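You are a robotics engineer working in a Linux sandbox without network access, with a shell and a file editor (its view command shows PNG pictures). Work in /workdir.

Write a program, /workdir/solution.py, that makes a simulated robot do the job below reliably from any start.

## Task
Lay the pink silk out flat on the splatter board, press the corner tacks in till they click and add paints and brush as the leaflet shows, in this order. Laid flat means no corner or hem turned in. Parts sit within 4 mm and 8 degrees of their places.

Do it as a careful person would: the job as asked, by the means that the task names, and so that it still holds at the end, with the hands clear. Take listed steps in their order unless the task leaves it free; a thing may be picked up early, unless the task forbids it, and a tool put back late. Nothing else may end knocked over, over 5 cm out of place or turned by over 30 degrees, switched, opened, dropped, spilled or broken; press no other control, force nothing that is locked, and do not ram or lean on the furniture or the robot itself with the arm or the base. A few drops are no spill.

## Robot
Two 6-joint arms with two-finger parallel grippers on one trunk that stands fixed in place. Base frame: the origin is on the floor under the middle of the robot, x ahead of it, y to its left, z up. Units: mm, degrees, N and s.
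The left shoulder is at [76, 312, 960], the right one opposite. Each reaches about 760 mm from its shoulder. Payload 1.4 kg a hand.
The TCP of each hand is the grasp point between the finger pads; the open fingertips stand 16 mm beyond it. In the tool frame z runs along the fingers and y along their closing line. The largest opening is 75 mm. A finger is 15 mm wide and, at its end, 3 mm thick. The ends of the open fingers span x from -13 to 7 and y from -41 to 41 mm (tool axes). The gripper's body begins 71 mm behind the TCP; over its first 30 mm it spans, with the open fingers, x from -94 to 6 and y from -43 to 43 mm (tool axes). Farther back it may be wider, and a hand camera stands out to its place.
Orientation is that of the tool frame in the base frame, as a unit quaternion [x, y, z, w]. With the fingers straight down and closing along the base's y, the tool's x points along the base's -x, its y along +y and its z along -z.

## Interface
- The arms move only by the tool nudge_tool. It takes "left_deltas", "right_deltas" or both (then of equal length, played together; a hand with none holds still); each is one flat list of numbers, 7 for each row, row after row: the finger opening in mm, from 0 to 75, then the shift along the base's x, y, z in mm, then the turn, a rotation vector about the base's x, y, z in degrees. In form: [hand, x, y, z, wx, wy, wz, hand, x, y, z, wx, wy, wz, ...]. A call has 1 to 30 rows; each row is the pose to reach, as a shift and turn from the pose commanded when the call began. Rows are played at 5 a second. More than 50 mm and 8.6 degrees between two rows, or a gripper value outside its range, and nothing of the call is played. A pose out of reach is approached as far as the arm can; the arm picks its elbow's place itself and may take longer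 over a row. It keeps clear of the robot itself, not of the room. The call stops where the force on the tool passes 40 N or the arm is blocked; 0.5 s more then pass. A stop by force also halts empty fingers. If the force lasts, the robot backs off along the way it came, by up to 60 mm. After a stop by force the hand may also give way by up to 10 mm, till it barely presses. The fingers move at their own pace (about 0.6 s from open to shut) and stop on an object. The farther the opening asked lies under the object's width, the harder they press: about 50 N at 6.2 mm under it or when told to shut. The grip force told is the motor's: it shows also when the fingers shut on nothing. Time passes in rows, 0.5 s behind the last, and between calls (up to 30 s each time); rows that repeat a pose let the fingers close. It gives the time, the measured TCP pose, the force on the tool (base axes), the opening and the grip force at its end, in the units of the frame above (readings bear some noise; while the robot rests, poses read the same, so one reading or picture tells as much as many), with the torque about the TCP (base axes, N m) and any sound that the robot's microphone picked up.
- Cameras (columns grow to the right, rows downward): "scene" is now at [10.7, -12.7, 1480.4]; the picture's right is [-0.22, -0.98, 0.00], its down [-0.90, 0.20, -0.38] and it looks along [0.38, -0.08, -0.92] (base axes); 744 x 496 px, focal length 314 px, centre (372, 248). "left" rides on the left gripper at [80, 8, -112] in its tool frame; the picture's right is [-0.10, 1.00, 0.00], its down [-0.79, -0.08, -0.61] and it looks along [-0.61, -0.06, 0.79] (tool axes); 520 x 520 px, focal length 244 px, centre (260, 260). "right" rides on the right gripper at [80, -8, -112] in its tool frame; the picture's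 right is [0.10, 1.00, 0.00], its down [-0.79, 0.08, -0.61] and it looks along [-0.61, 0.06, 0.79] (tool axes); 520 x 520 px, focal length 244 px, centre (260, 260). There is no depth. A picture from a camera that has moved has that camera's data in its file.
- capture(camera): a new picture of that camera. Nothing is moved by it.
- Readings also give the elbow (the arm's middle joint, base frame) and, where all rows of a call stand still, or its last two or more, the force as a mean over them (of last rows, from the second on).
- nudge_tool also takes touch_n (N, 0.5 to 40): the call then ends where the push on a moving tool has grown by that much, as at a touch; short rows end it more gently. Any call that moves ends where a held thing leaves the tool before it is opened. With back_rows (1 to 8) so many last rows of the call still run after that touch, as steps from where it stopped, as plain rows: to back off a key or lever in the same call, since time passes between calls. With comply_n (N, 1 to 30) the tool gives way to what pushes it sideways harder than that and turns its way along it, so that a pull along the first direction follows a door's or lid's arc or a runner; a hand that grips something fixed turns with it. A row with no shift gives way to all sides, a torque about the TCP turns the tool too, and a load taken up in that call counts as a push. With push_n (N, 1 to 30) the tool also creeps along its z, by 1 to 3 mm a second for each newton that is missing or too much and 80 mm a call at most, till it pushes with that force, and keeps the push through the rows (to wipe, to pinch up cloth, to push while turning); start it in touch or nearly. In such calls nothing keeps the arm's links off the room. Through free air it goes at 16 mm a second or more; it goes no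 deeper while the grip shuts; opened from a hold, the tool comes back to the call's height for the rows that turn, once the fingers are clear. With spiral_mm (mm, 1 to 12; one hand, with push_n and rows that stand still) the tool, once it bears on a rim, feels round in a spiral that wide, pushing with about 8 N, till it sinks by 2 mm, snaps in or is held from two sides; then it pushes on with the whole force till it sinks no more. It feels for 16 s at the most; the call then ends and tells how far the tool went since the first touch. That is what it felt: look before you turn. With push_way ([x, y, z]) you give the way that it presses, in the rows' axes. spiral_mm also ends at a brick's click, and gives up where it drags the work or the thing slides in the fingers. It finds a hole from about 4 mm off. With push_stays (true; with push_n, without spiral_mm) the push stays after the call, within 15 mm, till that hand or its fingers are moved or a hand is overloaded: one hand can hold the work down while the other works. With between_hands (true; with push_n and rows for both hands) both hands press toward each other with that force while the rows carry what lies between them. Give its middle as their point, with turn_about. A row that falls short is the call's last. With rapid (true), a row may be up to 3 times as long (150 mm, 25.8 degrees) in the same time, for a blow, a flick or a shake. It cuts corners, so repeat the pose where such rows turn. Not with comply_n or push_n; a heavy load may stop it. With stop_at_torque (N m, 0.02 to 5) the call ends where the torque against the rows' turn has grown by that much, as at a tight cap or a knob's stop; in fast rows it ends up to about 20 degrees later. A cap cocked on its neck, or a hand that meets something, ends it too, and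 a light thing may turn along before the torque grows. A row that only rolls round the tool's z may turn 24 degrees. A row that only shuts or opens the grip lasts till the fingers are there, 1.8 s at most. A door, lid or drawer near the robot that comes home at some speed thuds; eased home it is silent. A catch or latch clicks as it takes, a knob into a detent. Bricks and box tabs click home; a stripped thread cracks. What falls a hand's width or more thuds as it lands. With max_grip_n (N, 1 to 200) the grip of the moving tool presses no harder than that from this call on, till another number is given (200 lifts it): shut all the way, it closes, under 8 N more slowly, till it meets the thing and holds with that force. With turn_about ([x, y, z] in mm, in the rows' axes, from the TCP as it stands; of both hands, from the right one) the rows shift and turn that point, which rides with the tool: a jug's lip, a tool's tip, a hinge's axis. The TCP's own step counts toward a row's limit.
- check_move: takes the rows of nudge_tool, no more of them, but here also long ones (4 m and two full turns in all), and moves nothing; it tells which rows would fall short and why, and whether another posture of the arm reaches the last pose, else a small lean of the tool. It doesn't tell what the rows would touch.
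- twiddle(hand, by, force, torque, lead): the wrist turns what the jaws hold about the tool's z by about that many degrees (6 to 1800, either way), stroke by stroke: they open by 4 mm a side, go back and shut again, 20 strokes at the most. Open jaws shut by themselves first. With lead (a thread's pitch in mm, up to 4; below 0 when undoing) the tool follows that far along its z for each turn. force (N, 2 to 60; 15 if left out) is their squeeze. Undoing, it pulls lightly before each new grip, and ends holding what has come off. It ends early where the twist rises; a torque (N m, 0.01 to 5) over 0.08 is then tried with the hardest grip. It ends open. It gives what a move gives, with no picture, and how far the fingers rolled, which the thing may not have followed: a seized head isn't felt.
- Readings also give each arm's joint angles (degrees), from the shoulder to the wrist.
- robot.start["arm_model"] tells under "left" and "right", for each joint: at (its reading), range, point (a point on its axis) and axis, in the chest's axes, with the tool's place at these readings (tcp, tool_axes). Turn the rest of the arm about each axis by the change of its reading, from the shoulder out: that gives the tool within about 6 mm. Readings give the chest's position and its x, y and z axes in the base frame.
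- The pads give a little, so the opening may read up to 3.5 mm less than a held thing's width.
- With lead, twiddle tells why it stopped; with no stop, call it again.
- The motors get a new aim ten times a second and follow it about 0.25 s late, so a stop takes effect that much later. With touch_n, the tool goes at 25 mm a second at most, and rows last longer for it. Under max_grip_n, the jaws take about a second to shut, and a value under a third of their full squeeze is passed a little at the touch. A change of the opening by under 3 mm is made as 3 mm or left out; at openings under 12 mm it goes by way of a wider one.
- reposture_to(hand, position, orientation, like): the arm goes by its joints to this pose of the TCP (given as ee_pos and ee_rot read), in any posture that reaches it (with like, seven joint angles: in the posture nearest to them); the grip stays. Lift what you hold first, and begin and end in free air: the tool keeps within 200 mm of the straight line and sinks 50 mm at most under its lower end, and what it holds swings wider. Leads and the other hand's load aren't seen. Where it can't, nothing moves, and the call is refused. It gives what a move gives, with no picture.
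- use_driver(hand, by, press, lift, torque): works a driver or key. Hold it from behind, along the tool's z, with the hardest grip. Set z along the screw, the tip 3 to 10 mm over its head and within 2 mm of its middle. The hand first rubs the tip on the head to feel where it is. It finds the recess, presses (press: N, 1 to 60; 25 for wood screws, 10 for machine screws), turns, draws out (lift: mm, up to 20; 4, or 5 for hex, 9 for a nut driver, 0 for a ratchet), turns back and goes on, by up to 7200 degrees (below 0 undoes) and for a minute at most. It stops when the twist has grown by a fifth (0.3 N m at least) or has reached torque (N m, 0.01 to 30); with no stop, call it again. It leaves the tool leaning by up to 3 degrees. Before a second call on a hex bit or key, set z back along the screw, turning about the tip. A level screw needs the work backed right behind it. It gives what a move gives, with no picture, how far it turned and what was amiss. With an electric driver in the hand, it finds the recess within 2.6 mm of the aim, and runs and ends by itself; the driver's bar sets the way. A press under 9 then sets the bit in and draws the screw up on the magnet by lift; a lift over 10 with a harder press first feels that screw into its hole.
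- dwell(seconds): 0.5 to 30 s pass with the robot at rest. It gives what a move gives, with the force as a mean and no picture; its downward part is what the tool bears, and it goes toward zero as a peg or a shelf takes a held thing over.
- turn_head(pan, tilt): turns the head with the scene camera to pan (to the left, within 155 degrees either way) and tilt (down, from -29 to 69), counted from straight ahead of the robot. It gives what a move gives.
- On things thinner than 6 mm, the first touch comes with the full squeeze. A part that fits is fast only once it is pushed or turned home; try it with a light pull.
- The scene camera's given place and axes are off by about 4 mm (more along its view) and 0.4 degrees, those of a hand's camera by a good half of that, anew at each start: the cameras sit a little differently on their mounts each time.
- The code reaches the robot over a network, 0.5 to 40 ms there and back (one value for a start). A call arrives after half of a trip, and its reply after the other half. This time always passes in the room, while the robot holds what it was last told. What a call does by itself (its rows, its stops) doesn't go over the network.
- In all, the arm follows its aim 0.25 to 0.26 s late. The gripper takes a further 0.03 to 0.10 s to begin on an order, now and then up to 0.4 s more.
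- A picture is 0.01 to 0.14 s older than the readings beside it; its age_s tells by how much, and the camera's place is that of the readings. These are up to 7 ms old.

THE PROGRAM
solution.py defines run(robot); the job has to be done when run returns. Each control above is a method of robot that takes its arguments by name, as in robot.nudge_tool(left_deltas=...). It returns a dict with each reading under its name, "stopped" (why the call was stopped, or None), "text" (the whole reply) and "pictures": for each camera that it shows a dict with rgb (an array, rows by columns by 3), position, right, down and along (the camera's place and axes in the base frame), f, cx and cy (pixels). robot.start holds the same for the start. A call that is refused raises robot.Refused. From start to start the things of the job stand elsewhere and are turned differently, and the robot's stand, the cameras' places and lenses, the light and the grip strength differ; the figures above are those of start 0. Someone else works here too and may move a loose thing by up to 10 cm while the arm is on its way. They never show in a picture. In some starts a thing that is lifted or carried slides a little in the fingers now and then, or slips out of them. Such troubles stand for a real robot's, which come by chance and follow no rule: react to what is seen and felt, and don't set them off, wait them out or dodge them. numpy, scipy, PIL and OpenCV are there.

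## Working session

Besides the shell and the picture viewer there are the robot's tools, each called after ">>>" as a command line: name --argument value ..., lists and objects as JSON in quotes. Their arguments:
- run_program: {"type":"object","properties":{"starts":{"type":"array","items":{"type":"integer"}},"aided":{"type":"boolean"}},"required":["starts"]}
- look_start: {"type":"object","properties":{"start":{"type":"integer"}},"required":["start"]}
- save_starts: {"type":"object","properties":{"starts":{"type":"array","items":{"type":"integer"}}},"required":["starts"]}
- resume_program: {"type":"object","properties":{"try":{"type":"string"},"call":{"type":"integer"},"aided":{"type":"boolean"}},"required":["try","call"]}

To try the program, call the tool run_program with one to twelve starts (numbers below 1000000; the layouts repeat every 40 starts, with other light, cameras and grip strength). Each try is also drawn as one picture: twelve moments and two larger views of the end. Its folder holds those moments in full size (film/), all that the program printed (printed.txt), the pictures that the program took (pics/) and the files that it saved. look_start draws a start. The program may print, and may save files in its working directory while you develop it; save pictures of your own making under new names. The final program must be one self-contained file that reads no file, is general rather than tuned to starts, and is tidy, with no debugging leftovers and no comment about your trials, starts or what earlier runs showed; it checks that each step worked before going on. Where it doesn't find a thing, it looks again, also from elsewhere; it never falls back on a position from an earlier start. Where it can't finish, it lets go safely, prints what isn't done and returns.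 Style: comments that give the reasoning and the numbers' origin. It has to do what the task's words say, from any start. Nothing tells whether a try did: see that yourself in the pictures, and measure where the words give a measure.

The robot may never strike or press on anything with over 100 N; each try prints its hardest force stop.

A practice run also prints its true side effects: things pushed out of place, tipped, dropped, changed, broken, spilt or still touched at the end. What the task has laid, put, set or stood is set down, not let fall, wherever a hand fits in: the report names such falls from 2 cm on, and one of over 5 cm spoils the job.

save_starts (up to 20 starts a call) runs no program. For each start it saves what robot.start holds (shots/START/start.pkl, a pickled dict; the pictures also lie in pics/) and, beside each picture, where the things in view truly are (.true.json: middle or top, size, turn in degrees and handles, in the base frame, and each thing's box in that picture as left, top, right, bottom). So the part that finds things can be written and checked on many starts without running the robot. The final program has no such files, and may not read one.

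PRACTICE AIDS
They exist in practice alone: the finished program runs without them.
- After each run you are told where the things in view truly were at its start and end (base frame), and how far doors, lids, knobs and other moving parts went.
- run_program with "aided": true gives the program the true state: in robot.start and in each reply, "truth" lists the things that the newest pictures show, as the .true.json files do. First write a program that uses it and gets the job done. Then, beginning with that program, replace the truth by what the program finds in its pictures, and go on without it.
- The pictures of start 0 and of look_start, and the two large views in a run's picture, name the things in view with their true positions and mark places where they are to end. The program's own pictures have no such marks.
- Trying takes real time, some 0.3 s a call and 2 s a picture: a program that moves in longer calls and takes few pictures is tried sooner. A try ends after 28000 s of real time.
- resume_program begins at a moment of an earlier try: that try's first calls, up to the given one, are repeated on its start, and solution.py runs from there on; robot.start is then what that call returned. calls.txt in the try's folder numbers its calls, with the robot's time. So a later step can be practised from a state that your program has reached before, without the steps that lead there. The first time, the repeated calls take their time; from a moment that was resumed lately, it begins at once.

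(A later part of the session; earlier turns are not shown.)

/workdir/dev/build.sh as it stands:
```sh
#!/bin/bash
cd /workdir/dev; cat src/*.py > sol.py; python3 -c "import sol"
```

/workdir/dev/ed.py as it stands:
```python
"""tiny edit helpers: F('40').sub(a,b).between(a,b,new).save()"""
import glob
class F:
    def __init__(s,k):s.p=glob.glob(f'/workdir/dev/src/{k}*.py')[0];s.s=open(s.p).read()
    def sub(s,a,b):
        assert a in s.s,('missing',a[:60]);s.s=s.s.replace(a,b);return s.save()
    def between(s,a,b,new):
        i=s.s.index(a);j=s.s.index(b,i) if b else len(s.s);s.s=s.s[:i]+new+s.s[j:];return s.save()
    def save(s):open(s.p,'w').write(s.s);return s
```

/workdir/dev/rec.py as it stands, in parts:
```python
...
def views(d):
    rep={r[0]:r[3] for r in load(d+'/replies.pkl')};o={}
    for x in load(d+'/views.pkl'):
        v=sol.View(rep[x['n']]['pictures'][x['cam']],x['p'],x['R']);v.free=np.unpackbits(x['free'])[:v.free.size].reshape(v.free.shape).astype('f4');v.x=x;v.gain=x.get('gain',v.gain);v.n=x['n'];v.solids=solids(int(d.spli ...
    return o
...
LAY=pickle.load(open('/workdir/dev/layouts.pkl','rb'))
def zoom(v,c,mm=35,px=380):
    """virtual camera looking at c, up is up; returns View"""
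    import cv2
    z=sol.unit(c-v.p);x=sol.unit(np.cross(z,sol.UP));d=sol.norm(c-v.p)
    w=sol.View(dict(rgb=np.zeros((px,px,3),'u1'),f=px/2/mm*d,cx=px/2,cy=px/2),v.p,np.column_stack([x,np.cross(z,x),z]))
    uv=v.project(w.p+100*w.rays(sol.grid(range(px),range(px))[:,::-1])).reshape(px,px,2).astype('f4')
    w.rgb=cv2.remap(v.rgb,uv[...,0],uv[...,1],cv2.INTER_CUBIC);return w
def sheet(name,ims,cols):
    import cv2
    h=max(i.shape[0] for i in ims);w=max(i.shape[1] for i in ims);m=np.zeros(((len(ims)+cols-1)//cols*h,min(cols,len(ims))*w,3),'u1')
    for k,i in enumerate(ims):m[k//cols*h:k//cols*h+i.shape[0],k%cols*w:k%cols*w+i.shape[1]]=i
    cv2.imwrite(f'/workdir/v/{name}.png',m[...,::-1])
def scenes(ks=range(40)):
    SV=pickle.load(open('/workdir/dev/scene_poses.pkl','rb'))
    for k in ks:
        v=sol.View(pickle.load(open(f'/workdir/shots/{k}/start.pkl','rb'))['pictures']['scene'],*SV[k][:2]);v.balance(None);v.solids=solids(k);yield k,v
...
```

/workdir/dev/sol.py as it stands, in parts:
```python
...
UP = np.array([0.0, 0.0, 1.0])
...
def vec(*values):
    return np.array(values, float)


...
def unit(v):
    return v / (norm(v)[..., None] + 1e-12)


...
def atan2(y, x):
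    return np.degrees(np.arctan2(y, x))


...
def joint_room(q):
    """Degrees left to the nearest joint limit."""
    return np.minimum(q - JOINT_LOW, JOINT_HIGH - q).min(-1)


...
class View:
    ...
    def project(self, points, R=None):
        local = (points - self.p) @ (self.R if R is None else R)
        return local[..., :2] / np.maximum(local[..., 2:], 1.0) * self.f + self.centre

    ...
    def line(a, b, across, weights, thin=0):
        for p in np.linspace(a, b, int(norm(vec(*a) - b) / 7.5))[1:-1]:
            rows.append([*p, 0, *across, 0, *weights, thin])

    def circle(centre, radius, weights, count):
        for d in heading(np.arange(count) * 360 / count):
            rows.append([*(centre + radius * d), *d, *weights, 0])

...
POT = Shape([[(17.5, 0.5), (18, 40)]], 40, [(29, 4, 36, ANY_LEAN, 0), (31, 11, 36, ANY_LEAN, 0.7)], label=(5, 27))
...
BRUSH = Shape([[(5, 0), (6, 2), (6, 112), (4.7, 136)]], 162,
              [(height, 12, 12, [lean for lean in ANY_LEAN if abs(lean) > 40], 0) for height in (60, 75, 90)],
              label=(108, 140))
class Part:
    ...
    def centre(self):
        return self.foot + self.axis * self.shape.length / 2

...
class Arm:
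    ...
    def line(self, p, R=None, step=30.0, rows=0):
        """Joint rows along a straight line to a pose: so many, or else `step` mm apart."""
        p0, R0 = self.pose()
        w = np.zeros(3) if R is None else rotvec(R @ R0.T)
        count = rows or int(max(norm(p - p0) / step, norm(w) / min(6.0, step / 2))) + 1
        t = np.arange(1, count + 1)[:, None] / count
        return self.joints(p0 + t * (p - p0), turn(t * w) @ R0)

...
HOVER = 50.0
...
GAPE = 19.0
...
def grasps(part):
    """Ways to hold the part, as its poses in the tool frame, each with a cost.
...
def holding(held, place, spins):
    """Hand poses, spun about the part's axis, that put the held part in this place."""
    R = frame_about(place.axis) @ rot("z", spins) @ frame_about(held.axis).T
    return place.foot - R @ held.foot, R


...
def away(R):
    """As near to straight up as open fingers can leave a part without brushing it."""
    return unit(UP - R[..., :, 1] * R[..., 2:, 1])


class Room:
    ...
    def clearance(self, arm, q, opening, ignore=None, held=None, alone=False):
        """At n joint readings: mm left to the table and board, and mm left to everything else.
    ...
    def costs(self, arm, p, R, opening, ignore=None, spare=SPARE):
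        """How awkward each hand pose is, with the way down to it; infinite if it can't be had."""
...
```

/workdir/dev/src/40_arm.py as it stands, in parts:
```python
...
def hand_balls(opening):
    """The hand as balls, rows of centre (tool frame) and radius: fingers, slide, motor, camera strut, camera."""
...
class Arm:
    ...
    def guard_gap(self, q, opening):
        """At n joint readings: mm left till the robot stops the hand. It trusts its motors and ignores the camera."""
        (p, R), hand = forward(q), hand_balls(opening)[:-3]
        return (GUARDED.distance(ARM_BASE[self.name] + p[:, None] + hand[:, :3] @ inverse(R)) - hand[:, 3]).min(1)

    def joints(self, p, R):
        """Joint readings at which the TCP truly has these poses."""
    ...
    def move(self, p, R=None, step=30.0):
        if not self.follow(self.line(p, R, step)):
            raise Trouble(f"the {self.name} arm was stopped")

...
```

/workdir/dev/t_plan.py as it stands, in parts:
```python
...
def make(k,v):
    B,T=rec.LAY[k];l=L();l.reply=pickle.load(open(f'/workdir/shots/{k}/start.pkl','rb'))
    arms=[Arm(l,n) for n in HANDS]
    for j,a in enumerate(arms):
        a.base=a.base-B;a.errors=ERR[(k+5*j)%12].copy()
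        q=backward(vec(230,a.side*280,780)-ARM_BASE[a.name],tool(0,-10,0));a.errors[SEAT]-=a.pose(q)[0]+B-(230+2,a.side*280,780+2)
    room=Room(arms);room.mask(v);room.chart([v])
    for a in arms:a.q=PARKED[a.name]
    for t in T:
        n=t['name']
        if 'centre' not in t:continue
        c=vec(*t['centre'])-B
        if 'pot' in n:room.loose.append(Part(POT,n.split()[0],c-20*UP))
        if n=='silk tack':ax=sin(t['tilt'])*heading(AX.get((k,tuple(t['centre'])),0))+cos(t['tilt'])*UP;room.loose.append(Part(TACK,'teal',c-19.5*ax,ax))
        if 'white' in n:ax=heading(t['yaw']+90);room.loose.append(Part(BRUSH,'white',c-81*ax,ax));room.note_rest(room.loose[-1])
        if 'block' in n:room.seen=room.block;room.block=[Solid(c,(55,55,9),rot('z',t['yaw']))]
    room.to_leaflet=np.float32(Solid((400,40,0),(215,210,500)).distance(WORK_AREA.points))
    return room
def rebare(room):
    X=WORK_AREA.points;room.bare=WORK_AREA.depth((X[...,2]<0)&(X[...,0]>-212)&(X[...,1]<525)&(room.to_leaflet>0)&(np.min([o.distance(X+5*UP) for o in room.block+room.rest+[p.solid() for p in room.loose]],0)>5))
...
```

View /workdir/v/a.png

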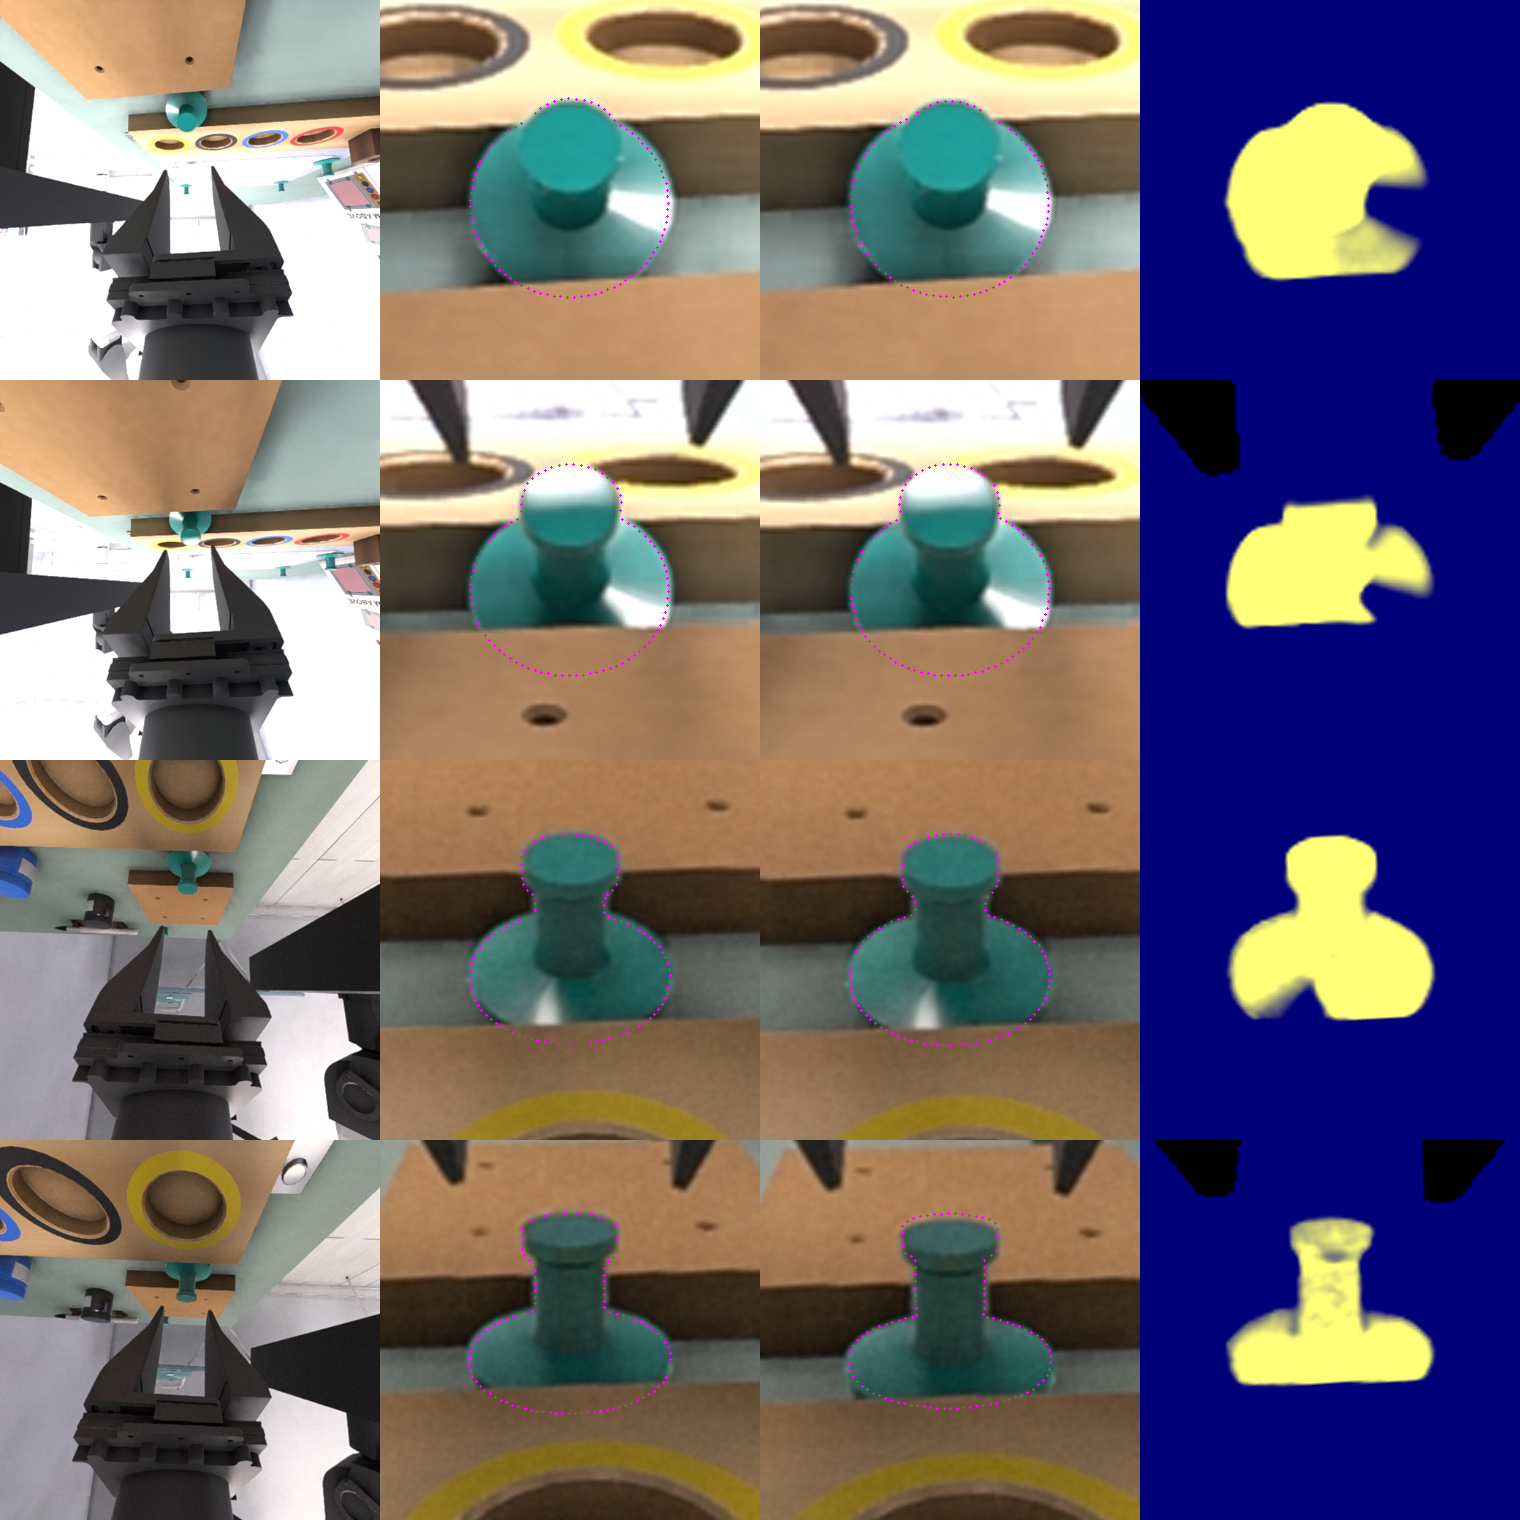

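```bash
cd /workdir/dev; python3 - <<'E'
import rec,sol,numpy as np,pickle
from sol import *
ims=[]
for k,v in rec.scenes([10,35,14,17,32,38]):
    B,T=rec.LAY[k]
    if k in (10,35):print(k,B,[(t['name'][:9],t['centre'],t.get('tilt')) for t in T if 'centre' in t])
    ims.append(rec.zoom(v,vec(40,280,0),330,480).rgb)
rec.sheet('a',ims,3)
E
```

```text
10 [450. -40. 760.] [('pink silk', [413.0, -341.0, 757.0], None), ('red paint', [596.0, 338.0, 760.0], 0), ('blue pain', [551.0, 257.0, 760.0], 0), ('black pai', [317.0, 473.0, 760.0], 0), ('yellow pa', [324.0, 218.0, 760.0], 0), ('white spl', [469.0, 409.0, 754.0], 90), ('silk tack', [482.0, 214.0, 757.0], 39), ('silk tack', [340.0, 337.0, 764.0], 0), ('silk tack', [443.0, 321.0, 759.0], 0), ('tack bloc', [313.0, 308.0, 749.0], 0), ('brush res', [463.0, 411.0, 747.0], 0)]
35 [350. -40. 760.] [('pink silk', [313.0, -341.0, 757.0], None), ('red paint', [375.0, 296.0, 760.0], 0), ('blue pain', [524.0, 359.0, 760.0], 0), ('black pai', [180.0, 433.0, 760.0], 0), ('yellow pa', [461.0, 272.0, 760.0], 0), ('white spl', [432.0, 416.0, 754.0], 90), ('silk tack', [332.0, 221.0, 759.0], 0), ('silk tack', [335.0, 365.0, 759.0], 0), ('silk tack', [184.0, 204.0, 758.0], 44), ('silk tack', [258.0, 429.0, 759.0], 0), ('tack bloc', [240.0, 305.0, 749.0], 0), ('brush res', [426.0, 417.0, 747.0], 0)]
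```

View /workdir/v/a.png

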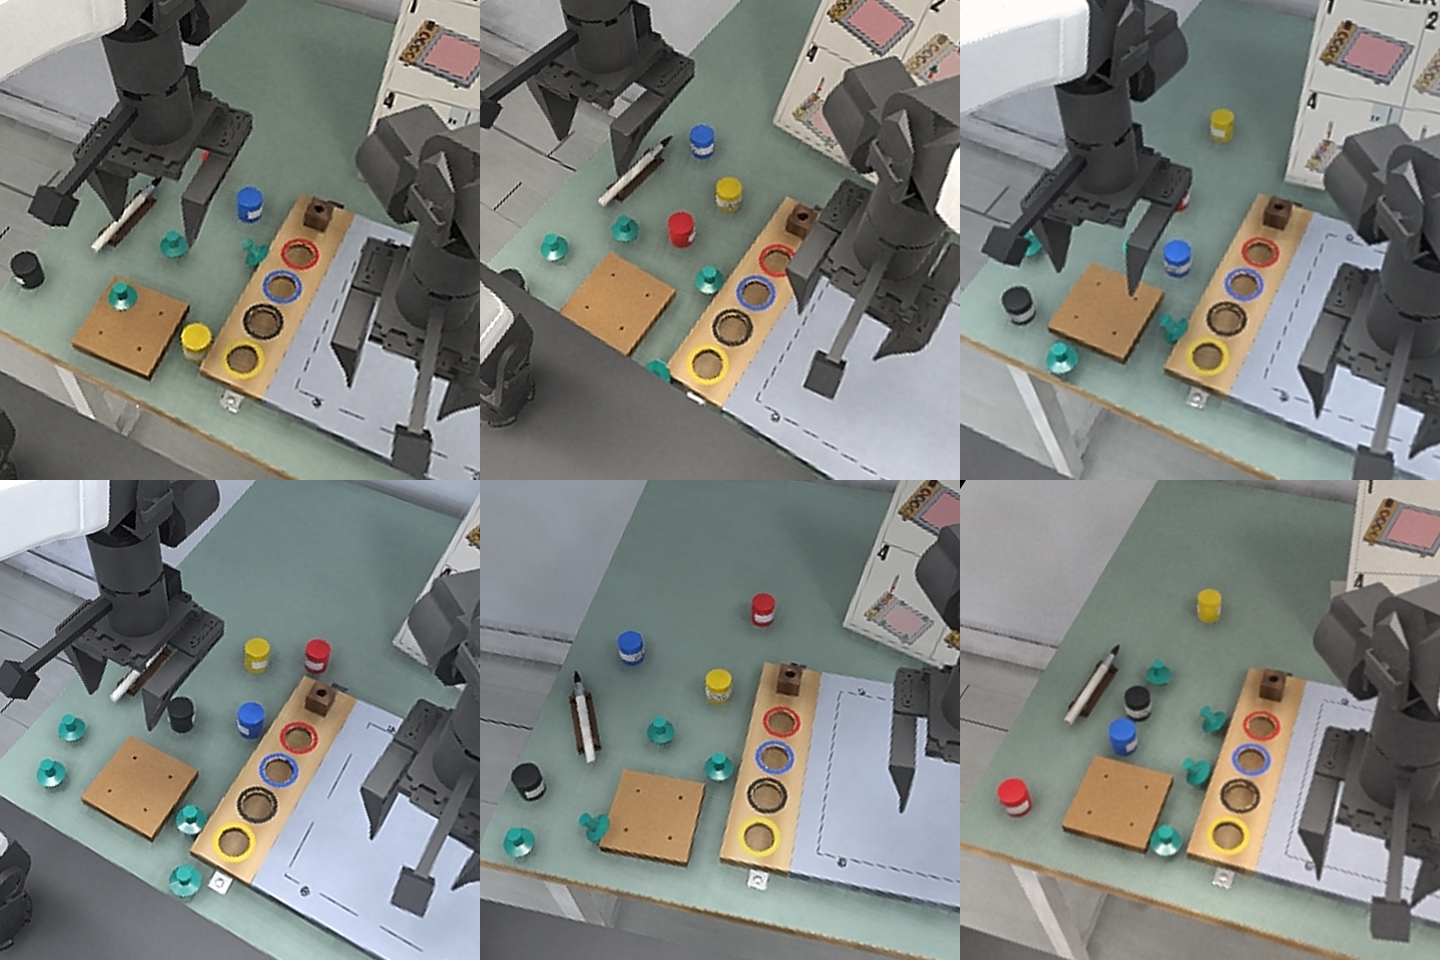

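```bash
cd /workdir/dev; python3 - <<'E'
from ed import F
F('50').between('def away(R):','class Room','')
F('40').sub('''def find_fingertip(''','''def away(R):
    """The way in which open fingers leave a part without brushing it.

    That is as near to straight up as may be, but fingers that point at the robot back out from under its plate.
    """
    wish, across = UP + np.maximum(-R[..., :1, 2], 0) * (1.2, 0, 0), R[..., :, 1]
    return unit(wish - across * (across * wish).sum(-1, keepdims=True))


def find_fingertip(''').sub('np.array([p + 50 * UP, p])','np.array([p + 50 * away(R), p])')
F('70').sub('''        arm.move(p + 25 * UP, R, step=8)
        arm.move(p + HOVER * away(R), R)
''','''        # Straight up until a pin is out of its hole, or the brush out of its notches.
        arm.move(p + 16 * UP, R, step=6)
        arm.move(p + HOVER * away(R), R, step=15)
''').sub('''arm.joints(p + HOVER * UP, R))
                    arm.move(p + 2''','''arm.joints(p + HOVER * away(R), R))
                    arm.move(p + 16 * UP, R, step=15)
                    arm.move(p + 2''')
E
./build.sh; sed -i 's/Solid((400,40,0),(215,210,500))/Solid((400,40-50*(k in(17,32)),0),(215,210,500))/' t_plan.py; export OMP_NUM_THREADS=1; (python3 t_plan.py 35 14 17 > /tmp/a.txt 2>&1 & python3 t_plan.py 32 38 8 > /tmp/b.txt 2>&1; wait); cat /tmp/a.txt /tmp/b.txt
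```

```text
35 24s  | r45(4) | l0(5) | l40(5) | XXXX[184. 204.] |red l10(3) |blu l10(4) |bla l-20(8) |yel l0(5) |whi l85(12)
14 42s  | r50(5) | l20(2) | l45(5) | l0(5) |red l25(4) |blu l20(4) |bla l10(4) |yel XXXX[764. 307.] |whi l115(28) l85
17 28s  | r45(4) | l10(3) | l40(6) | l-15(5) |red l45(7) |blu l10(4) |bla l10(3) |yel l0(4) |whi l85(12)
32 23s  | r40(4) | l40(4) | r45(4) | l10(5) |red l50(6) |blu l20(4) |bla l10(4) |yel l15(4) |whi l85(11)
38 32s  | r40(5) | l40(4) | l50(5) | l10(3) |red l25(4) |blu l20(4) |bla l20(4) |yel XXXX[763. 194.] |whi l100(24) l85
8 26s  | l50(4) | l10(3) | l40(6) | l-45(8) |red l5(5) |blu l10(4) |bla l10(3) |yel l45(11) |whi l85(12)
```

```bash
cd /workdir/dev; grep -n 'def away' src/*.py; cat > /tmp/w.py <<'E'
import sys;sys.path.insert(0,'/workdir/dev')
from t_plan import *
def why(room,part,arm):
    for held,c in grasps(part):
        p,R=holding(held,part,np.arange(0,360,5));q=arm.joints(p+away(R)*vec(0,25,50)[:,None,None],R);jr=joint_room(q).min(0)
        b,s=np.reshape(room.clearance(arm,q.reshape(-1,6),held.girth+GAPE,part,alone=True),(2,3,-1)).min(1);g=arm.guard_gap(q.reshape(-1,6),held.girth+GAPE).reshape(3,-1).min(0)
        m=np.min([jr,b,s],0);k=m.argmax()
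        if m[k]>-12:print(arm.name,held.girth,round(atan2(-held.axis[0],-held.axis[2])),'joint',round(jr[k]),'below',round(b[k]),'beside',round(s[k]),'guard',round(g[k]),q[0,k].round())
for k,v in rec.scenes([14,38,35]):
    room=make(k,v);rebare(room);print(k)
    part=min(room.loose,key=lambda p:p.centre[0]+100*(p.shape is POT)) if k==35 else max(room.loose,key=lambda p:p.centre[0])
    room.loose=[p for p in room.loose if p is part or p.shape is BRUSH or (k==35 and p.shape is POT)]
    for arm in room.arms[:1+(k==35)]:why(room,part,arm)
E
python3 /tmp/w.py | awk '$1!="left"||$5>-10' | cut -c1-130
```

```text
src/40_arm.py:49:def away(R):
14
left 36 60 joint 5 below -10 beside 44 guard 470 [ 2. 87. 29.  7. -3. -1.]
left 36 60 joint 13 below -4 beside 44 guard 463 [ 2. 82. 37.  3. -3. -1.]
38
left 36 60 joint 5 below -4 beside 39 guard 465 [-7. 86. 29.  8. -5. -2.]
35
left 16.6 -70 joint 31 below 8 beside -7 guard -7 [  0.  40. 134.  41. -35.  -8.]
left 16.6 -65 joint 26 below 8 beside -7 guard -7 [  5.  38. 139.  36. -38.  -8.]
left 16.6 -60 joint 21 below 10 beside -8 guard -8 [ -5.  26. 144.  31. -29.  -1.]
left 16.6 -55 joint 16 below 10 beside -9 guard -9 [ -1.  23. 149.  25. -32.   0.]
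left 16.6 -50 joint 12 below 11 beside -12 guard -12 [ -4.  16. 153.  21. -28.   4.]
left 37.4 -85 joint 19 below -10 beside 4 guard 4 [-29.  50. 113.  58.  -8.   3.]
left 37.4 -75 joint 30 below -4 beside 4 guard 4 [-23.  41. 124.  47. -14.   1.]
left 37.4 -65 joint 32 below -2 beside 0 guard 0 [-27.  31. 133.  37. -10.   5.]
left 37.4 -55 joint 22 below -2 beside -3 guard -3 [-20.  22. 143.  25. -16.   5.]
right 37.4 -85 joint -8 below -10 beside -2 guard -2 [ 60.  82.  35.  69.  42. -83.]
right 37.4 -75 joint 27 below -5 beside -5 guard -5 [ 62.  68.  58.  51.  33. -91.]
right 37.4 -65 joint 14 below -3 beside -7 guard -7 [ 65.  72.  45.  63.  23. -90.]
right 37.4 -55 joint -11 below 0 beside -10 guard -10 [ 68.  86.  13.  84.  13. -89.]
```

```bash
cd /workdir/dev; cat > /tmp/w.py <<'E'
import sys,re;sys.path.insert(0,'/workdir/dev')
import rec
from sol import *
run='/workdir/runs/025_start0';V=rec.views(run);ims=[]
for n in map(int,re.findall(r'\[(\d+) \d+s\] held',open(run+'/out.txt').read())):
    if n-1 not in V or V[n].x['cam']==V[n-1].x['cam']:continue
    p,R=V[n-1].x['tcp'];v=V[n];c=p+R@(86,0,-120);uv=v.project(c)
    if (uv<20).any() or (uv>500).any():continue
    w=rec.zoom(v,c,60,300);cv2.circle(w.rgb,(150,150),65,(255,0,255),1)
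    for k,col in enumerate(((255,0,0),(0,255,0),(0,0,255))):cv2.line(w.rgb,(150,150),tuple(w.project(c+20*R[:,k]).astype(int)),col,1)
    ims.append(w.rgb)
print(len(ims));rec.sheet('a',ims[:20:2],5)
E
python3 /tmp/w.py
```

```text
12
```

View /workdir/v/a.png

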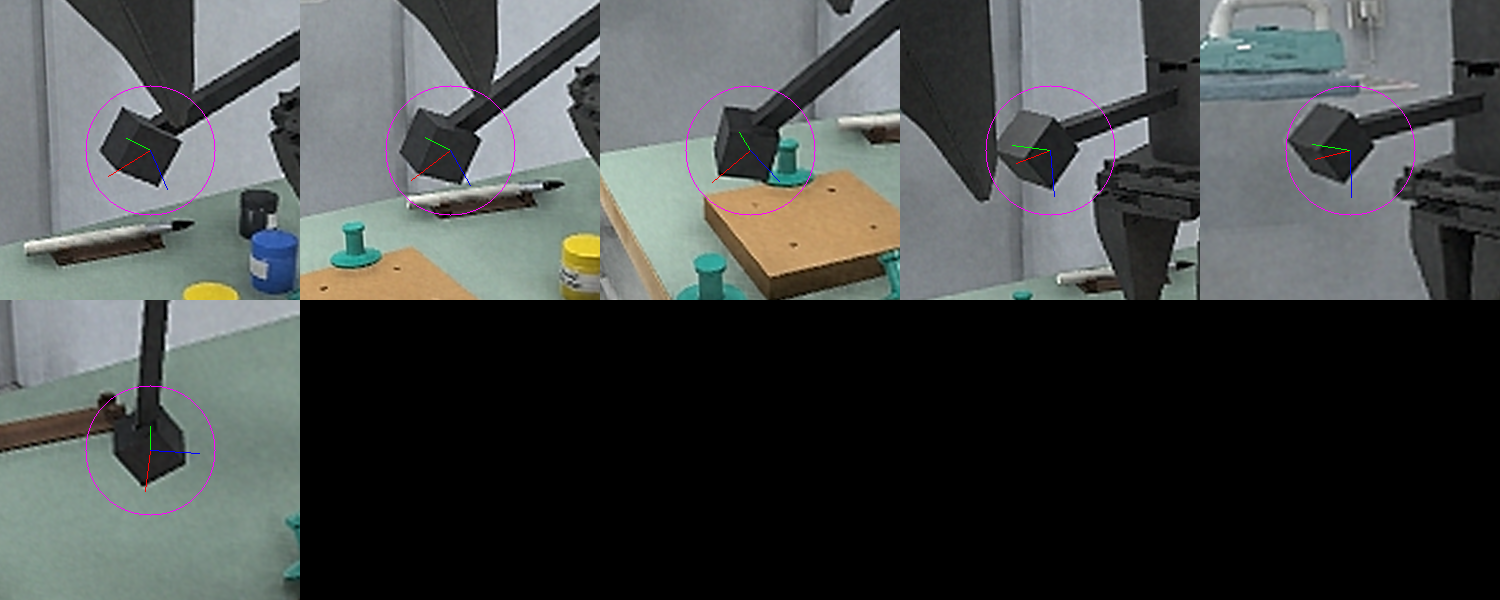

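```bash
cd /workdir/dev; python3 - <<'E'
from ed import F
F('40').sub('''(15, 0, -118, 14), (45, 0, -118, 14), (86, 0, -120, 26)])''','''(15, 0, -134, 14), (48, 0, -127, 14), (86, -8, -120, 19), (86, 8, -120, 19)])''').sub('hand_balls(opening)[:-3]','hand_balls(opening)[:-4]')
F('50').between('    def costs(','        # The robot\'s guard is known','''    def costs(self, arm, p, R, opening, ignore=None):
        """How awkward each hand pose is, with the way down to it; infinite if it can't be had."""
        q = arm.joints(p + away(R) * vec(0, HOVER / 2, HOVER)[:, None, None], R)
        room = joint_room(q).min(0)
        cost, fits = np.full(len(p), np.inf), room > -MARGIN
        if fits.any():
            q = q[:, fits]
            gaps = np.reshape(self.clearance(arm, q.reshape(-1, 6), opening, ignore, alone=True), (2, 3, -1)).min(1)
            left = np.vstack([room[fits], gaps]).T
            tight = ((12, 6, 30) / (np.maximum(left, 0) + (2, 2, 1))).sum(1) + 40 * np.maximum(1 - left.min(1), 0)
            twist = (q[0, :, 4] / 60) ** 2 + (q[0, :, 5] / 110) ** 2
            cost[fits] = np.where(left.min(1) > -MARGIN, tight + twist, np.inf)
        return cost

    def best_pose(self, arm, held, place, ignore=None, ask=False):
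        """The least awkward hand pose that has the held part in this place: cost, position, axes.

        With `ask` the hand is about to go there.
        """
        p, R = holding(held, place, np.arange(0, 360, 5 if ask else 10))
        cost = self.costs(arm, p, R, held.girth + GAPE, ignore)
''').sub('''# The joint limits and the balls that stand for the hand have this margin (degrees, mm); plans keep a little more.
MARGIN, SPARE = 3.0, 0.5''','''# The joint limits and the balls that stand for the hand have this margin (degrees, mm), to be used as a last resort.
MARGIN = 3.0''')
E
./build.sh; grep -n 'SPARE\|costs(' src/*.py; export OMP_NUM_THREADS=1; (python3 t_plan.py 35 14 23 22 > /tmp/a.txt 2>&1 & python3 t_plan.py 0 38 8 29 > /tmp/b.txt 2>&1; wait); cat /tmp/a.txt /tmp/b.txt; cd ..; dev/o 026_start33 170 4000 | awk '/found/{exit} 1' | head -70; cat dev/src/60_silk.py dev/src/35_silk_sight.py
```

```text
src/50_room.py:156:    def costs(self, arm, p, R, opening, ignore=None):
src/50_room.py:176:        cost = self.costs(arm, p, R, held.girth + GAPE, ignore)
src/60_silk.py:53:        cost = sum(self.room.costs(arm, spot + 8 * UP - R @ TIP, R, opening) for spot in spots)
35 27s  | r45(4) | l0(4) | l40(5) | l-65D(251) l0 |red l10(3) |blu l10(4) |bla l-20(8) |yel l0(4) |whi l85(11)
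14 34s  | r50(5) | l20(2) | l45(5) | l0(5) |red l25(4) |blu l20(4) |bla l10(4) |yel l60(7) |whi l115(26) l90
23 32s  | r65(8) | l20(2) | l45(4) | l10(2) |red l20(4) |blu l15(3) |bla l30(4) |yel l45(7) |whi l110(25) l90
22 25s  | l50(5) | l10(4) | l-40(8) | l95D(28) l50 |red l20(4) |blu l10(3) |bla l10(4) |yel l10(4) |whi l90(12)
0 29s  | r45(4) | l35(5) | r50(6) | l5(4) |red l25(4) |blu l35(4) |bla l40(5) |yel l20(4) |whi l95(23) l90
38 22s  | r45(5) | l40(4) | l50(5) | l10(3) |red l25(4) |blu l20(4) |bla l20(4) |yel l60(8) |whi l100(22) l90
8 21s  | l45(4) | l10(3) | l40(6) | l-40(7) |red l5(5) |blu l10(4) |bla l10(3) |yel l45(11) |whi l85(11)
29 27s  | r45(4) | l-15(9) | r55(6) | l-10(6) |red l10(4) |blu l10(4) |bla l5(4) |yel l0(5) |whi l85(11)
== 026_start33
[33 57s] silk lack [151. 113.] T[[-11 -239 -20] [2 -369 -20] [-107 -401 -20] [-103 -188 -18]] 0.43 top35
[39 67s] pinch [-87.6 -216.5 -20. ] 57.2 1.6
[53 90s] silk lack [2. -7.] T[[146 57 0] [83 -179 -11] [-154 -116 0] [-91 122 1]] 1.0 top3
[63 107s] slid right [116.4 41.9] [-22. 62.4] [-21.3 62.9 -0.4]
[68 116s] silk lack [-0.6 -2.4] short [1.3 2.8 1.3 -4.3 -1.3 1.3 -0.4 -0.7] miss 5.0 T[[124 124 0] [124 -122 0] [-124 -120 0] [-121 128 1]] 1.0 top4
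[78 128s] slid right [-100.5 -98.4] [-1.3 -2.8] [-1.5 -4.6 0.2]
[83 136s] silk lack [-0.7 -2.9] short [1.1 1. 0.1 -2.5 -0.7 0.5 0.3 0.1] miss 3.0 T[[123 124 0] [124 -123 0] [-125 -122 0] [-123 125 1]] 1.0 top3
[93 148s] slid right [-100.5 -100.7] [-1.1 -1. ] [-2.2 -1.8 0.2]
[98 156s] silk lack [-1.4 -2.6] short [-2.4 -0.1 -1.2 0.3 1.3 -1.2 2.3 1. ] miss 3.4 T[[122 123 0] [122 -124 0] [-126 -124 0] [-124 124 1]] 1.0 top3
[108 169s] slid left [99. 99.4] [2.3 1. ] [1.8 1.9 -0.6]
[113 178s] silk lack [-1.5 -2. ] short [-2.3 0.1 -1.4 0.3 1.3 -1.2 2.3 0.9] miss 3.0 T[[121 123 0] [122 -124 0] [-126 -124 0] [-124 124 1]] 1.0 top3
[123 192s] slid left [99.2 99.2] [2.3 0.9] [2.4 1.3 -0.2]
[128 200s] silk lack [-1.9 -2.6] short [-2.4 -0. -1. 0.4 1.3 -1.3 2.4 0.7] miss 3.4 T[[121 123 0] [122 -124 0] [-126 -124 0] [-124 124 1]] 1.0 top3
[138 214s] slid left [98.9 100.1] [2.4 0.7] [1.9 0.8 -0.4]
[143 223s] silk lack [-2. -2.6] short [-2.2 -0. -1.3 0.4 1.4 -1.2 2.4 0.7] miss 3.0 T[[121 123 0] [122 -124 0] [-126 -124 0] [-124 124 1]] 1.0 top3
[155 238s] slid left [99.2 100. ] [2.4 0.7] [2. 1.5 -1.5]
[160 247s] silk lack [-2. -2.] short [-2.3 0. -1.3 0.3 1.3 -1.2 1.8 1.3] miss 3.0 T[[122 123 0] [122 -124 0] [-126 -124 0] [-124 124 1]] 1.0 top3
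[173 263s] slid left [99.3 99.8] [1.8 1.3] [1.5 2.1 0. ]
[178 271s] silk lack [-2. -3.] short [-1.8 0.4 -2.5 0.5 0.9 0.4 2.7 -0.5] miss 4.0 T[[120 125 0] [122 -123 0] [-126 -124 0] [-125 124 1]] 1.0 top3
[188 285s] slid left [98.2 100.9] [2.7 -0.5] [3.1 -0.4 0.7]
[193 294s] silk lack [-3.2 -2.9] short [-1.8 0.3 -2.6 0.3 1.2 0.3 2.3 0. ] miss 4.0 T[[121 125 0] [122 -123 0] [-126 -124 0] [-125 124 1]] 1.0 top3
[206 310s] slid left [99.6 101.3] [2.3 0. ] [2.6 0.5 -0.8]
[211 319s] silk lack [-2.7 -2.8] short [-1.7 0.2 -2.7 0.3 1. 0.5 2.3 0.1] miss 4.0 T[[121 125 0] [123 -122 0] [-126 -124 0] [-125 124 1]] 1.0 top3
[223 335s] slid left [99.4 100.8] [2.3 0.1] [2.3 0.3 -0.7]
[228 343s] silk lack [-3.2 -3. ] short [-1.6 0.3 -2.7 0.4 1. 0.6 2.4 -0.3] miss 4.0 T[[121 125 0] [123 -122 0] [-126 -124 0] [-125 124 1]] 1.0 top3
[238 358s] slid left [99.6 101.3] [2.4 -0.3] [1.9 0.4 -1. ]
[243 366s] silk lack [-2.7 -2.3] short [-1.5 0.4 -2.4 0.4 0.7 0.6 2.4 -0.6] miss 3.8 T[[121 125 0] [123 -122 0] [-126 -124 0] [-125 124 1]] 1.0 top3
[253 380s] slid left [99.3 100.9] [2.4 -0.6] [2.3 -0.4 -0.6]
[258 389s] silk lack [-1.9 -3. ] short [-1.6 0.3 -2.9 0.4 1.1 0.7 2.4 -0.6] miss 4.0 T[[121 125 0] [123 -122 0] [-126 -124 0] [-125 124 1]] 1.0 top3
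[268 403s] slid left [98.9 101.2] [2.4 -0.6] [2.3 0.2 -0.8]
[273 412s] silk lack [-2. -2.9] short [-1.8 0.2 -2.9 0.2 1.2 0.4 2.5 0.1] miss 4.0 T[[121 125 0] [123 -122 0] [-126 -124 0] [-125 124 1]] 1.0 top3
[283 426s] slid left [98.7 101.4] [2.5 0.1] [2.3 0.5 -0.2]
[288 435s] silk lack [-0.8 -2.9] short [-0.9 0.4 -3.3 0.4 0.5 1.3 3.4 -1.6] miss 4.0 T[[120 126 0] [123 -121 0] [-125 -124 0] [-126 124 1]] 1.0 top3
[298 449s] slid left [97.1 103. ] [3.4 -1.6] [3.7 -1.2 0.4]
[303 458s] silk lack [-1.3 -2.9] short [-0.9 0.4 -3.4 0.4 0.7 1.3 2.9 -1.6] miss 4.0 T[[120 126 0] [123 -122 0] [-125 -124 0] [-125 124 1]] 1.0 top3
[316 474s] slid left [98. 102.9] [2.9 -1.6] [2.5 -1.3 -0.8]
[321 483s] silk lack [-1.6 -3.5] short [-0.7 0.4 -3.1 0.3 0.4 1.2 2.3 -0.7] miss 4.0 T[[121 126 0] [123 -122 0] [-125 -124 0] [-125 124 1]] 1.0 top3
[332 498s] slid left [98.7 102.7] [2.3 -0.7] [2.5 -0.4 -0.8]
[337 507s] silk lack [-1.6 -3. ] short [-0.5 0.6 -3.1 0.4 0.3 1.3 2.4 -1.3] miss 4.0 T[[121 126 0] [123 -122 0] [-125 -124 0] [-125 124 1]] 1.0 top3
[350 524s] slid left [98.5 102.9] [2.4 -1.3] [2.9 -1.8 -0.6]
[355 532s] silk lack [-1.5 -2.9] short [-0.1 0.6 -3.3 0.2 0.3 1.7 2.3 -1.6] miss 4.0 T[[121 126 0] [123 -121 0] [-125 -124 0] [-126 124 1]] 1.0 top3
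[368 549s] slid left [98.1 103. ] [2.3 -1.6] [2.8 -1.8 0.6]
[373 558s] silk lack [-2. -3.] short [1.3 0.8 -3.7 -1.3 -1. 3.2 4.3 -3.7] miss 5.1 T[[119 129 0] [125 -118 0] [-124 -124 0] [-127 124 1]] 1.0 top3
[385 574s] slid left [96.3 105.7] [4.3 -3.7] [5.8 -4.8 -0.3]
[390 583s] silk lack [-2.3 -4.3] short [1.7 1.3 -5.4 -1.7 -1.3 5.3 5.6 -5.5] miss 8.0 T[[117 131 0] [126 -115 0] [-122 -124 0] [-129 124 1]] 1.0 top3
[403 601s] slid left [95.8 107.4] [5.6 -5.5] [5.9 -5.5 0.7]
[408 610s] silk lack [-2.3 -4. ] short [2.6 2.1 -7.9 -2.7 -4.5 13.9 8.3 -11.8] miss 13.1 T[[115 137 0] [128 -109 0] [-119 -122 0] [-130 125 1]] 1.0 top3
[417 623s] slid right [104.7 -88.6] [-4.5 -13.9] [-5.5 -16.4 0.4]
[422 630s] silk lack [-1.3 -3.5] short [1.2 1. 0.2 -1.3 0.2 -1.8 -0.1 0.6] miss 3.0 T[[124 123 0] [123 -125 0] [-125 -122 0] [-123 125 1]] 1.0 top3
[422 630s] snap 
# ---------------------------------------------------------- laying the silk

# The spot of the fingers' ends (tool frame) that touches first.
TIP = vec(4, 0, FINGERTIP)
# Pictures brighter than this burn out both silk and board.
GLARE = 1.15
# Fingers that start less than 40 mm apart raise no fold. They pinch just inside a corner and close across
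# one hem: a slanting pinch would draw the corner into a cone and roll a hem under.
PINCH, FROM_HEM, FROM_SIDE = 42.0, 29.0, 16.0
# Pressed on with so many newtons, the silk goes with the fingers and slips on the board.
DRAG = 6.0
# The pinched corner's way to the near left of the square: x, y, height and the hand's yaw. The silk swings
# in behind that corner; this bow leaves it about square to the board.
DRAWING = ((50, -110, 45, 45), (35, 20, 45, 60), (-52, 88, 35, 78), (-52, 86, 6, 78))
# While it is smoothed, the silk stays off the wells and the leaflet and does not hang far over the board's edges.
SILK_BOUNDS = vec(-172, -190, 0), vec(168, 172, 0)


class Laying:
    """Getting the silk onto the board, flat and square."""

    def __init__(self, robot):
        self.robot, self.room = robot, robot.room

    def inspect(self):
        """The silk as the head sees it or, if that is dazzled, the hands."""
        robot = self.robot
        for arm in robot.arms:
            robot.park(arm)
        views = [robot.overview()]
        if views[0].gain.max() > GLARE:
            for arm in robot.arms:
                for aim, twist in (((0, 30, 0), 0), ((0, -60, 0), 40), ((-40, -150, 0), -30), ((-40, -330, 0), 0)):
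                    views += robot.look_at(arm, vec(*aim), 340, twist, 10, twist)
                robot.park(arm)
        silk = Silk(views)
        log("silk", silk)
        return silk

    def press_on(self, arm, spot, R, opening):
        robot, p = self.robot, spot - R @ TIP
        robot.park(self.room.other(arm))
        arm.opening = opening
        robot.travel(arm, arm.joints(p + HOVER * UP, R))
        robot.look(arm)  # tells the arm where exactly it is
        arm.move(p + 8 * UP, R, step=15)
        arm.settle(p + 5 * UP, R, 1.5)
        arm.touching, arm.push = True, -DRAG * UP
        arm.move(p + UP, R, step=1.5)

    def handiest(self, arm, spots, R, opening):
        """Cost and axes of the least awkward of these ways to have the fingertips at the spots."""
        cost = sum(self.room.costs(arm, spot + 8 * UP - R @ TIP, R, opening) for spot in spots)
        # The robot's own guard stops a hand that leans back over its plate.
        cost = cost + (angle_between(R[:, :, 2], -UP) / 20) ** 2
        return cost.min(), R[cost.argmin()]

    def carry(self, arm, spot, yaw, step=20.0):
        """Take the pinched fold to this spot, leaning out no more than the reach demands."""
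        outward = np.cross(heading(bearing(spot - arm.base)), UP)
        for lean in range(8, 70, 4):
            R = turn(lean * outward) @ tool(yaw)
            room = joint_room(arm.line(spot - R @ TIP, R))
            if room[-1] > 12 and room.min() > 3:
                break
        arm.move(spot - R @ TIP, R, step)
        # A single fold reads 1.5 mm or more.
        if arm.width < 0.7:
            raise Trouble("the silk is not in the fingers")
        return R

    def draw(self, silk):
        """Pinch a corner and draw the silk across the board by it. It mostly unfolds as it trails."""
        arm, choices = self.robot.right, []
        for corner in silk.corners() + [Corner(silk.centre, heading(-120), 20)]:
            spot = corner.place + FROM_SIDE * corner.hem + FROM_HEM * np.cross(UP, corner.hem)
            spot[2] = ground(spot)
            turns = grid(bearing(corner.hem) + vec(180, 0), (0, 15, 30))
            cost, R = self.handiest(arm, [spot], tool(*turns.T), PINCH)
            # The corner that is already at the near left need not be drawn over the rest.
            choices.append((cost / 3 + corner.flaw + angle_between(spot - silk.centre, QUARTERS[1]) / 30, spot, R))
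        cost, spot, R = min(choices, key=lambda choice: choice[0])
        if cost == np.inf:
            raise Trouble("the silk is out of reach")
        self.press_on(arm, spot, R, PINCH)
        arm.grip(0)
        log("pinch", spot, bearing(-R[:, 0]), arm.width)
        arm.push = 0 * UP
        arm.move(spot - R @ TIP + 6 * UP, R, step=3)
        arm.touching = False
        if spot[1] < -120:
            way = [(*spot[:2], 45, 55)]
        else:
            # From the board it is lifted till it hangs free and let down at the right, to get the same run.
            way = [(*spot[:2], 300, 45), (0, -260, 300, 45), (30, -220, 170, 45)]
        for *spot, yaw in way + list(DRAWING):
            R = self.carry(arm, vec(*spot), yaw, step=min(20, spot[2]))
        arm.touching, arm.push = True, -DRAG * UP
        arm.move(vec(*spot[:2], 1) - R @ TIP, R, step=3)
        # The hand leans, so it opens with only its near finger on the silk, which then draws the pinched fold out.
        arm.opening, finger = PINCH, TIP - (0, np.sign(R[2, 1]) * PINCH / 2, 0)
        arm.move(vec(-62, 90, 1) - R @ finger, R, step=3)
        arm.move(vec(-95, 110, 1) - R @ finger, R, step=5)
        self.robot.lift(arm)

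    def slide(self, spot, shift):
        """Put shut fingers on the silk at this spot and draw it along, without leaving the board."""
        spot, end = np.clip([spot, spot + shift], 12 - BOARD_HALF, BOARD_HALF - 12) * (1, 1, 0)
        choices = []
        for arm in self.robot.arms:
            turns = grid(np.arange(-90, 91, 30) + bearing(spot - arm.base), np.arange(5, 51, 9))
            choices.append((*self.handiest(arm, [spot, end], tool(*turns.T), 0), arm))
        cost, R, arm = min(choices, key=lambda choice: choice[0])
        if cost == np.inf:
            raise Trouble("no hand reaches that part of the silk")
        self.press_on(arm, spot, R, 0)
        start = arm.pose()[0]
        # The first millimetre or so is lost in the gears' play and the cloth's stretch.
        goal = aim = vec(*(arm.pose()[0] + end - spot + 1.3 * unit(shift))[:2], 1 - (R @ TIP)[2])
        # Friction holds the soft arm back; what is still missing is added to the aim.
        for _ in range(5):
            arm.move(aim, R, step=5)
            missing = (goal - arm.pose()[0]) * (1, 1, 0)
            if missing @ unit(shift) < 0.7:
                break
            aim = aim + 0.8 * missing
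        log("slid", arm.name, spot[:2], shift[:2], arm.pose()[0] - start)
        self.robot.lift(arm)

    def smooth(self, silk):
        """Draw the silk along its shorter diagonal: folds straighten, and a flap under the trailing end unrolls."""
        ends = silk.lacks > silk.lacks.max() - 1e-6
        a, b = silk.tips[~ends]
        middle, reach = (a + b) / 2, min(14 + silk.lacks.max() / 2, 45)
        low, high = (bound - extreme(silk.outline, 0) for bound, extreme in zip(SILK_BOUNDS, (np.min, np.max)))
        shifts = np.clip(QUARTERS[ends] * reach - middle, low, high)
        k = (shifts * QUARTERS[ends]).sum(1).argmax()
        # Drawn from the line between its two good tips, it does not swing round. 30 mm in, the fingers
        # also have any flap at this end under them, and don't roll that further.
        way = unit(np.cross(a - b, UP))
        way *= np.sign(way @ QUARTERS[ends][k])
        self.slide(silk.outline[angle_between(silk.outline - middle, way).argmin()] - 30 * way, shifts[k])

    def straighten(self, silk):
        """Draw the corner that falls shortest out to its place. Pushing might raise a fold."""
        k = norm(np.maximum(silk.shortfalls, 0)).argmax()
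        self.slide(silk.tips[k] + 30 * unit(silk.centre - silk.tips[k]), QUARTERS[k] * vec(*silk.shortfalls[k], 0))

    def lay(self):
        """Work on the silk until it is seen to fill the square."""
        least, idle = np.inf, 0
        for count in range(60):
            silk = self.inspect()
            # Within 1.5 mm is the aim; the longer that takes, the more of the 4 mm allowed will do.
            flat, placed = silk.lacks.max() < 8, abs(silk.shortfalls).max() < min(1.5 + count / 20, 2.7)
            if placed and silk.miss < 7:
                return
            try:
                if idle > 4 or abs(silk.centre[:2]).max() > 90:
                    least, idle = np.inf, 0
                    self.draw(silk)
                elif flat and not placed:
                    self.straighten(silk)
                else:
                    idle = 0 if silk.lacks.max() < least - 3 else idle + 1
                    least = min(least, silk.lacks.max())
                    self.smooth(silk)
            except Trouble as trouble:
                log("trouble", trouble)
                self.robot.withdraw()
        raise Trouble("the silk does not lie flat in the square")


# --------------------------------------------------------- seeing the silk

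SILK_SIZE = 248.0
# The ways from the middle to the square's corners; numbers k and 3 - k lie opposite.
QUARTERS = grid((-1, 1), (-1, 1), [0])
SILK_AREA = Chart((-210, 260), (-560, 300), 1.0)


def cross(a, b):
    return a[..., 0] * b[..., 1] - a[..., 1] * b[..., 0]


class Corner:
    """A tip of the silk's outline, and the direction of the hem that follows it anticlockwise.

    The flaw is under 1 where it is sharp and square between straight hems, as only a corner that lies flat is.
    """

    def __init__(self, place, hem, flaw):
        self.place, self.hem, self.flaw = place, hem, flaw


class Silk:
    """The silk's outline on the table and the board, anticlockwise in steps of 1 mm."""

    def __init__(self, views):
        likeness, seen = SILK_AREA.layers(views, "silk", 1)
        # The brighter a picture, the more of it is burnt out, and the less say it has.
        say = seen * np.exp([-10 * max(view.gain.max(), 1) for view in views])[:, None, None]
        pink = (likeness * say).sum(0) > 0.5 * say.sum(0)
        # The closing bridges the white sheen along folds, the opening drops coloured fringes of other things.
        patches = blobs(shrink(grow(shrink(pink, 3), 7), 4), 3000)
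        if not patches:
            raise Trouble("the silk is not to be seen")
        (contour,), _ = cv2.findContours(np.uint8(patches[0]), cv2.RETR_EXTERNAL, cv2.CHAIN_APPROX_NONE)
        self.mask = cv2.fillPoly(np.zeros(pink.shape, np.uint8), [contour], 1) > 0
        self.centre = SILK_AREA.place(pixels_of(self.mask).mean(0))
        points = SILK_AREA.place(contour[:, 0]) * (1, 1, 0)
        points = np.mean([np.roll(points, k, 0) for k in range(-2, 3)], 0)
        run = np.r_[0, np.cumsum(norm(np.diff(points, axis=0)))]
        self.outline = np.column_stack([np.interp(np.arange(run[-1]), run, column) for column in points.T])
        self.tips = self.outline[(self.outline @ QUARTERS.T).argmax(0)]
        # What each diagonal lacks is taken up in folds and tucks. Blur rounds 3.5 mm off each tip.
        self.lacks = SILK_SIZE * np.sqrt(2) - 7 - norm(self.tips - self.tips[::-1])

    def corners(self):
        """The tips of the outline, the flattest first. A pinch needs 50 mm of each hem."""
        index, legs = np.arange(len(self.outline)), []
        for way in (1, -1):
            points = self.outline[(index[:, None] + way * np.arange(8, 50)) % len(index)]
            middle = points.mean(1)
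            direction = unit(points[:, 21:].mean(1) - middle)
            legs.append((middle, direction, abs(cross(points - middle[:, None], direction[:, None])).max(1)))
        (a, ahead, bent_a), (b, behind, bent_b) = legs
        tips = a + ahead * (cross(b - a, behind) / (cross(ahead, behind) + 1e-9))[:, None]
        angle = atan2(cross(ahead, behind), (ahead * behind).sum(1)) % 360
        flaw = ((angle - 90) / 15) ** 2 + (np.maximum(bent_a, bent_b) / 4) ** 2 + (norm(tips - self.outline) / 9) ** 2
        tips[:, 2], corners = ground(tips), []
        while flaw.min() < 12:
            k = flaw.argmin()
            corners.append(Corner(tips[k], unit(ahead[k] + np.cross(behind[k], UP)), flaw[k]))
            flaw[(k + np.arange(-40, 41)) % len(index)] = np.inf
        return corners

    @property
    def shortfalls(self):
        """For each corner of the square, how far the two hems beside it lie inside their places."""
        short = SILK_SIZE / 2 - 2 - (self.tips * QUARTERS)[:, :2]
        if abs(short).max() < 12:
            # That near, a stretch of each hem tells it better than the tip.
            for i, k in np.ndindex(4, 2):
                points = self.outline * QUARTERS[i]
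                hem = points[(abs(points[:, 1 - k] - 85) < 20) & (points[:, k] > 0), k]
                short[i, k] = SILK_SIZE / 2 - np.mean(np.percentile(hem, (30, 50, 70)))
        # Blur moves all hems in or out alike, by up to 2 mm.
        return short - np.clip(short.mean(), -2, 2)

    @property
    def miss(self):
        """How far its outline is, at worst, from the edge of the square that it should fill."""
        side = grid([SILK_SIZE / 2], np.linspace(-0.48, 0.48, 24) * SILK_SIZE, [0])
        square = side @ inverse(rot("z", np.arange(0, 360, 90)))
        return norm(square[:, :, None] - self.outline).min(-1).max()
```

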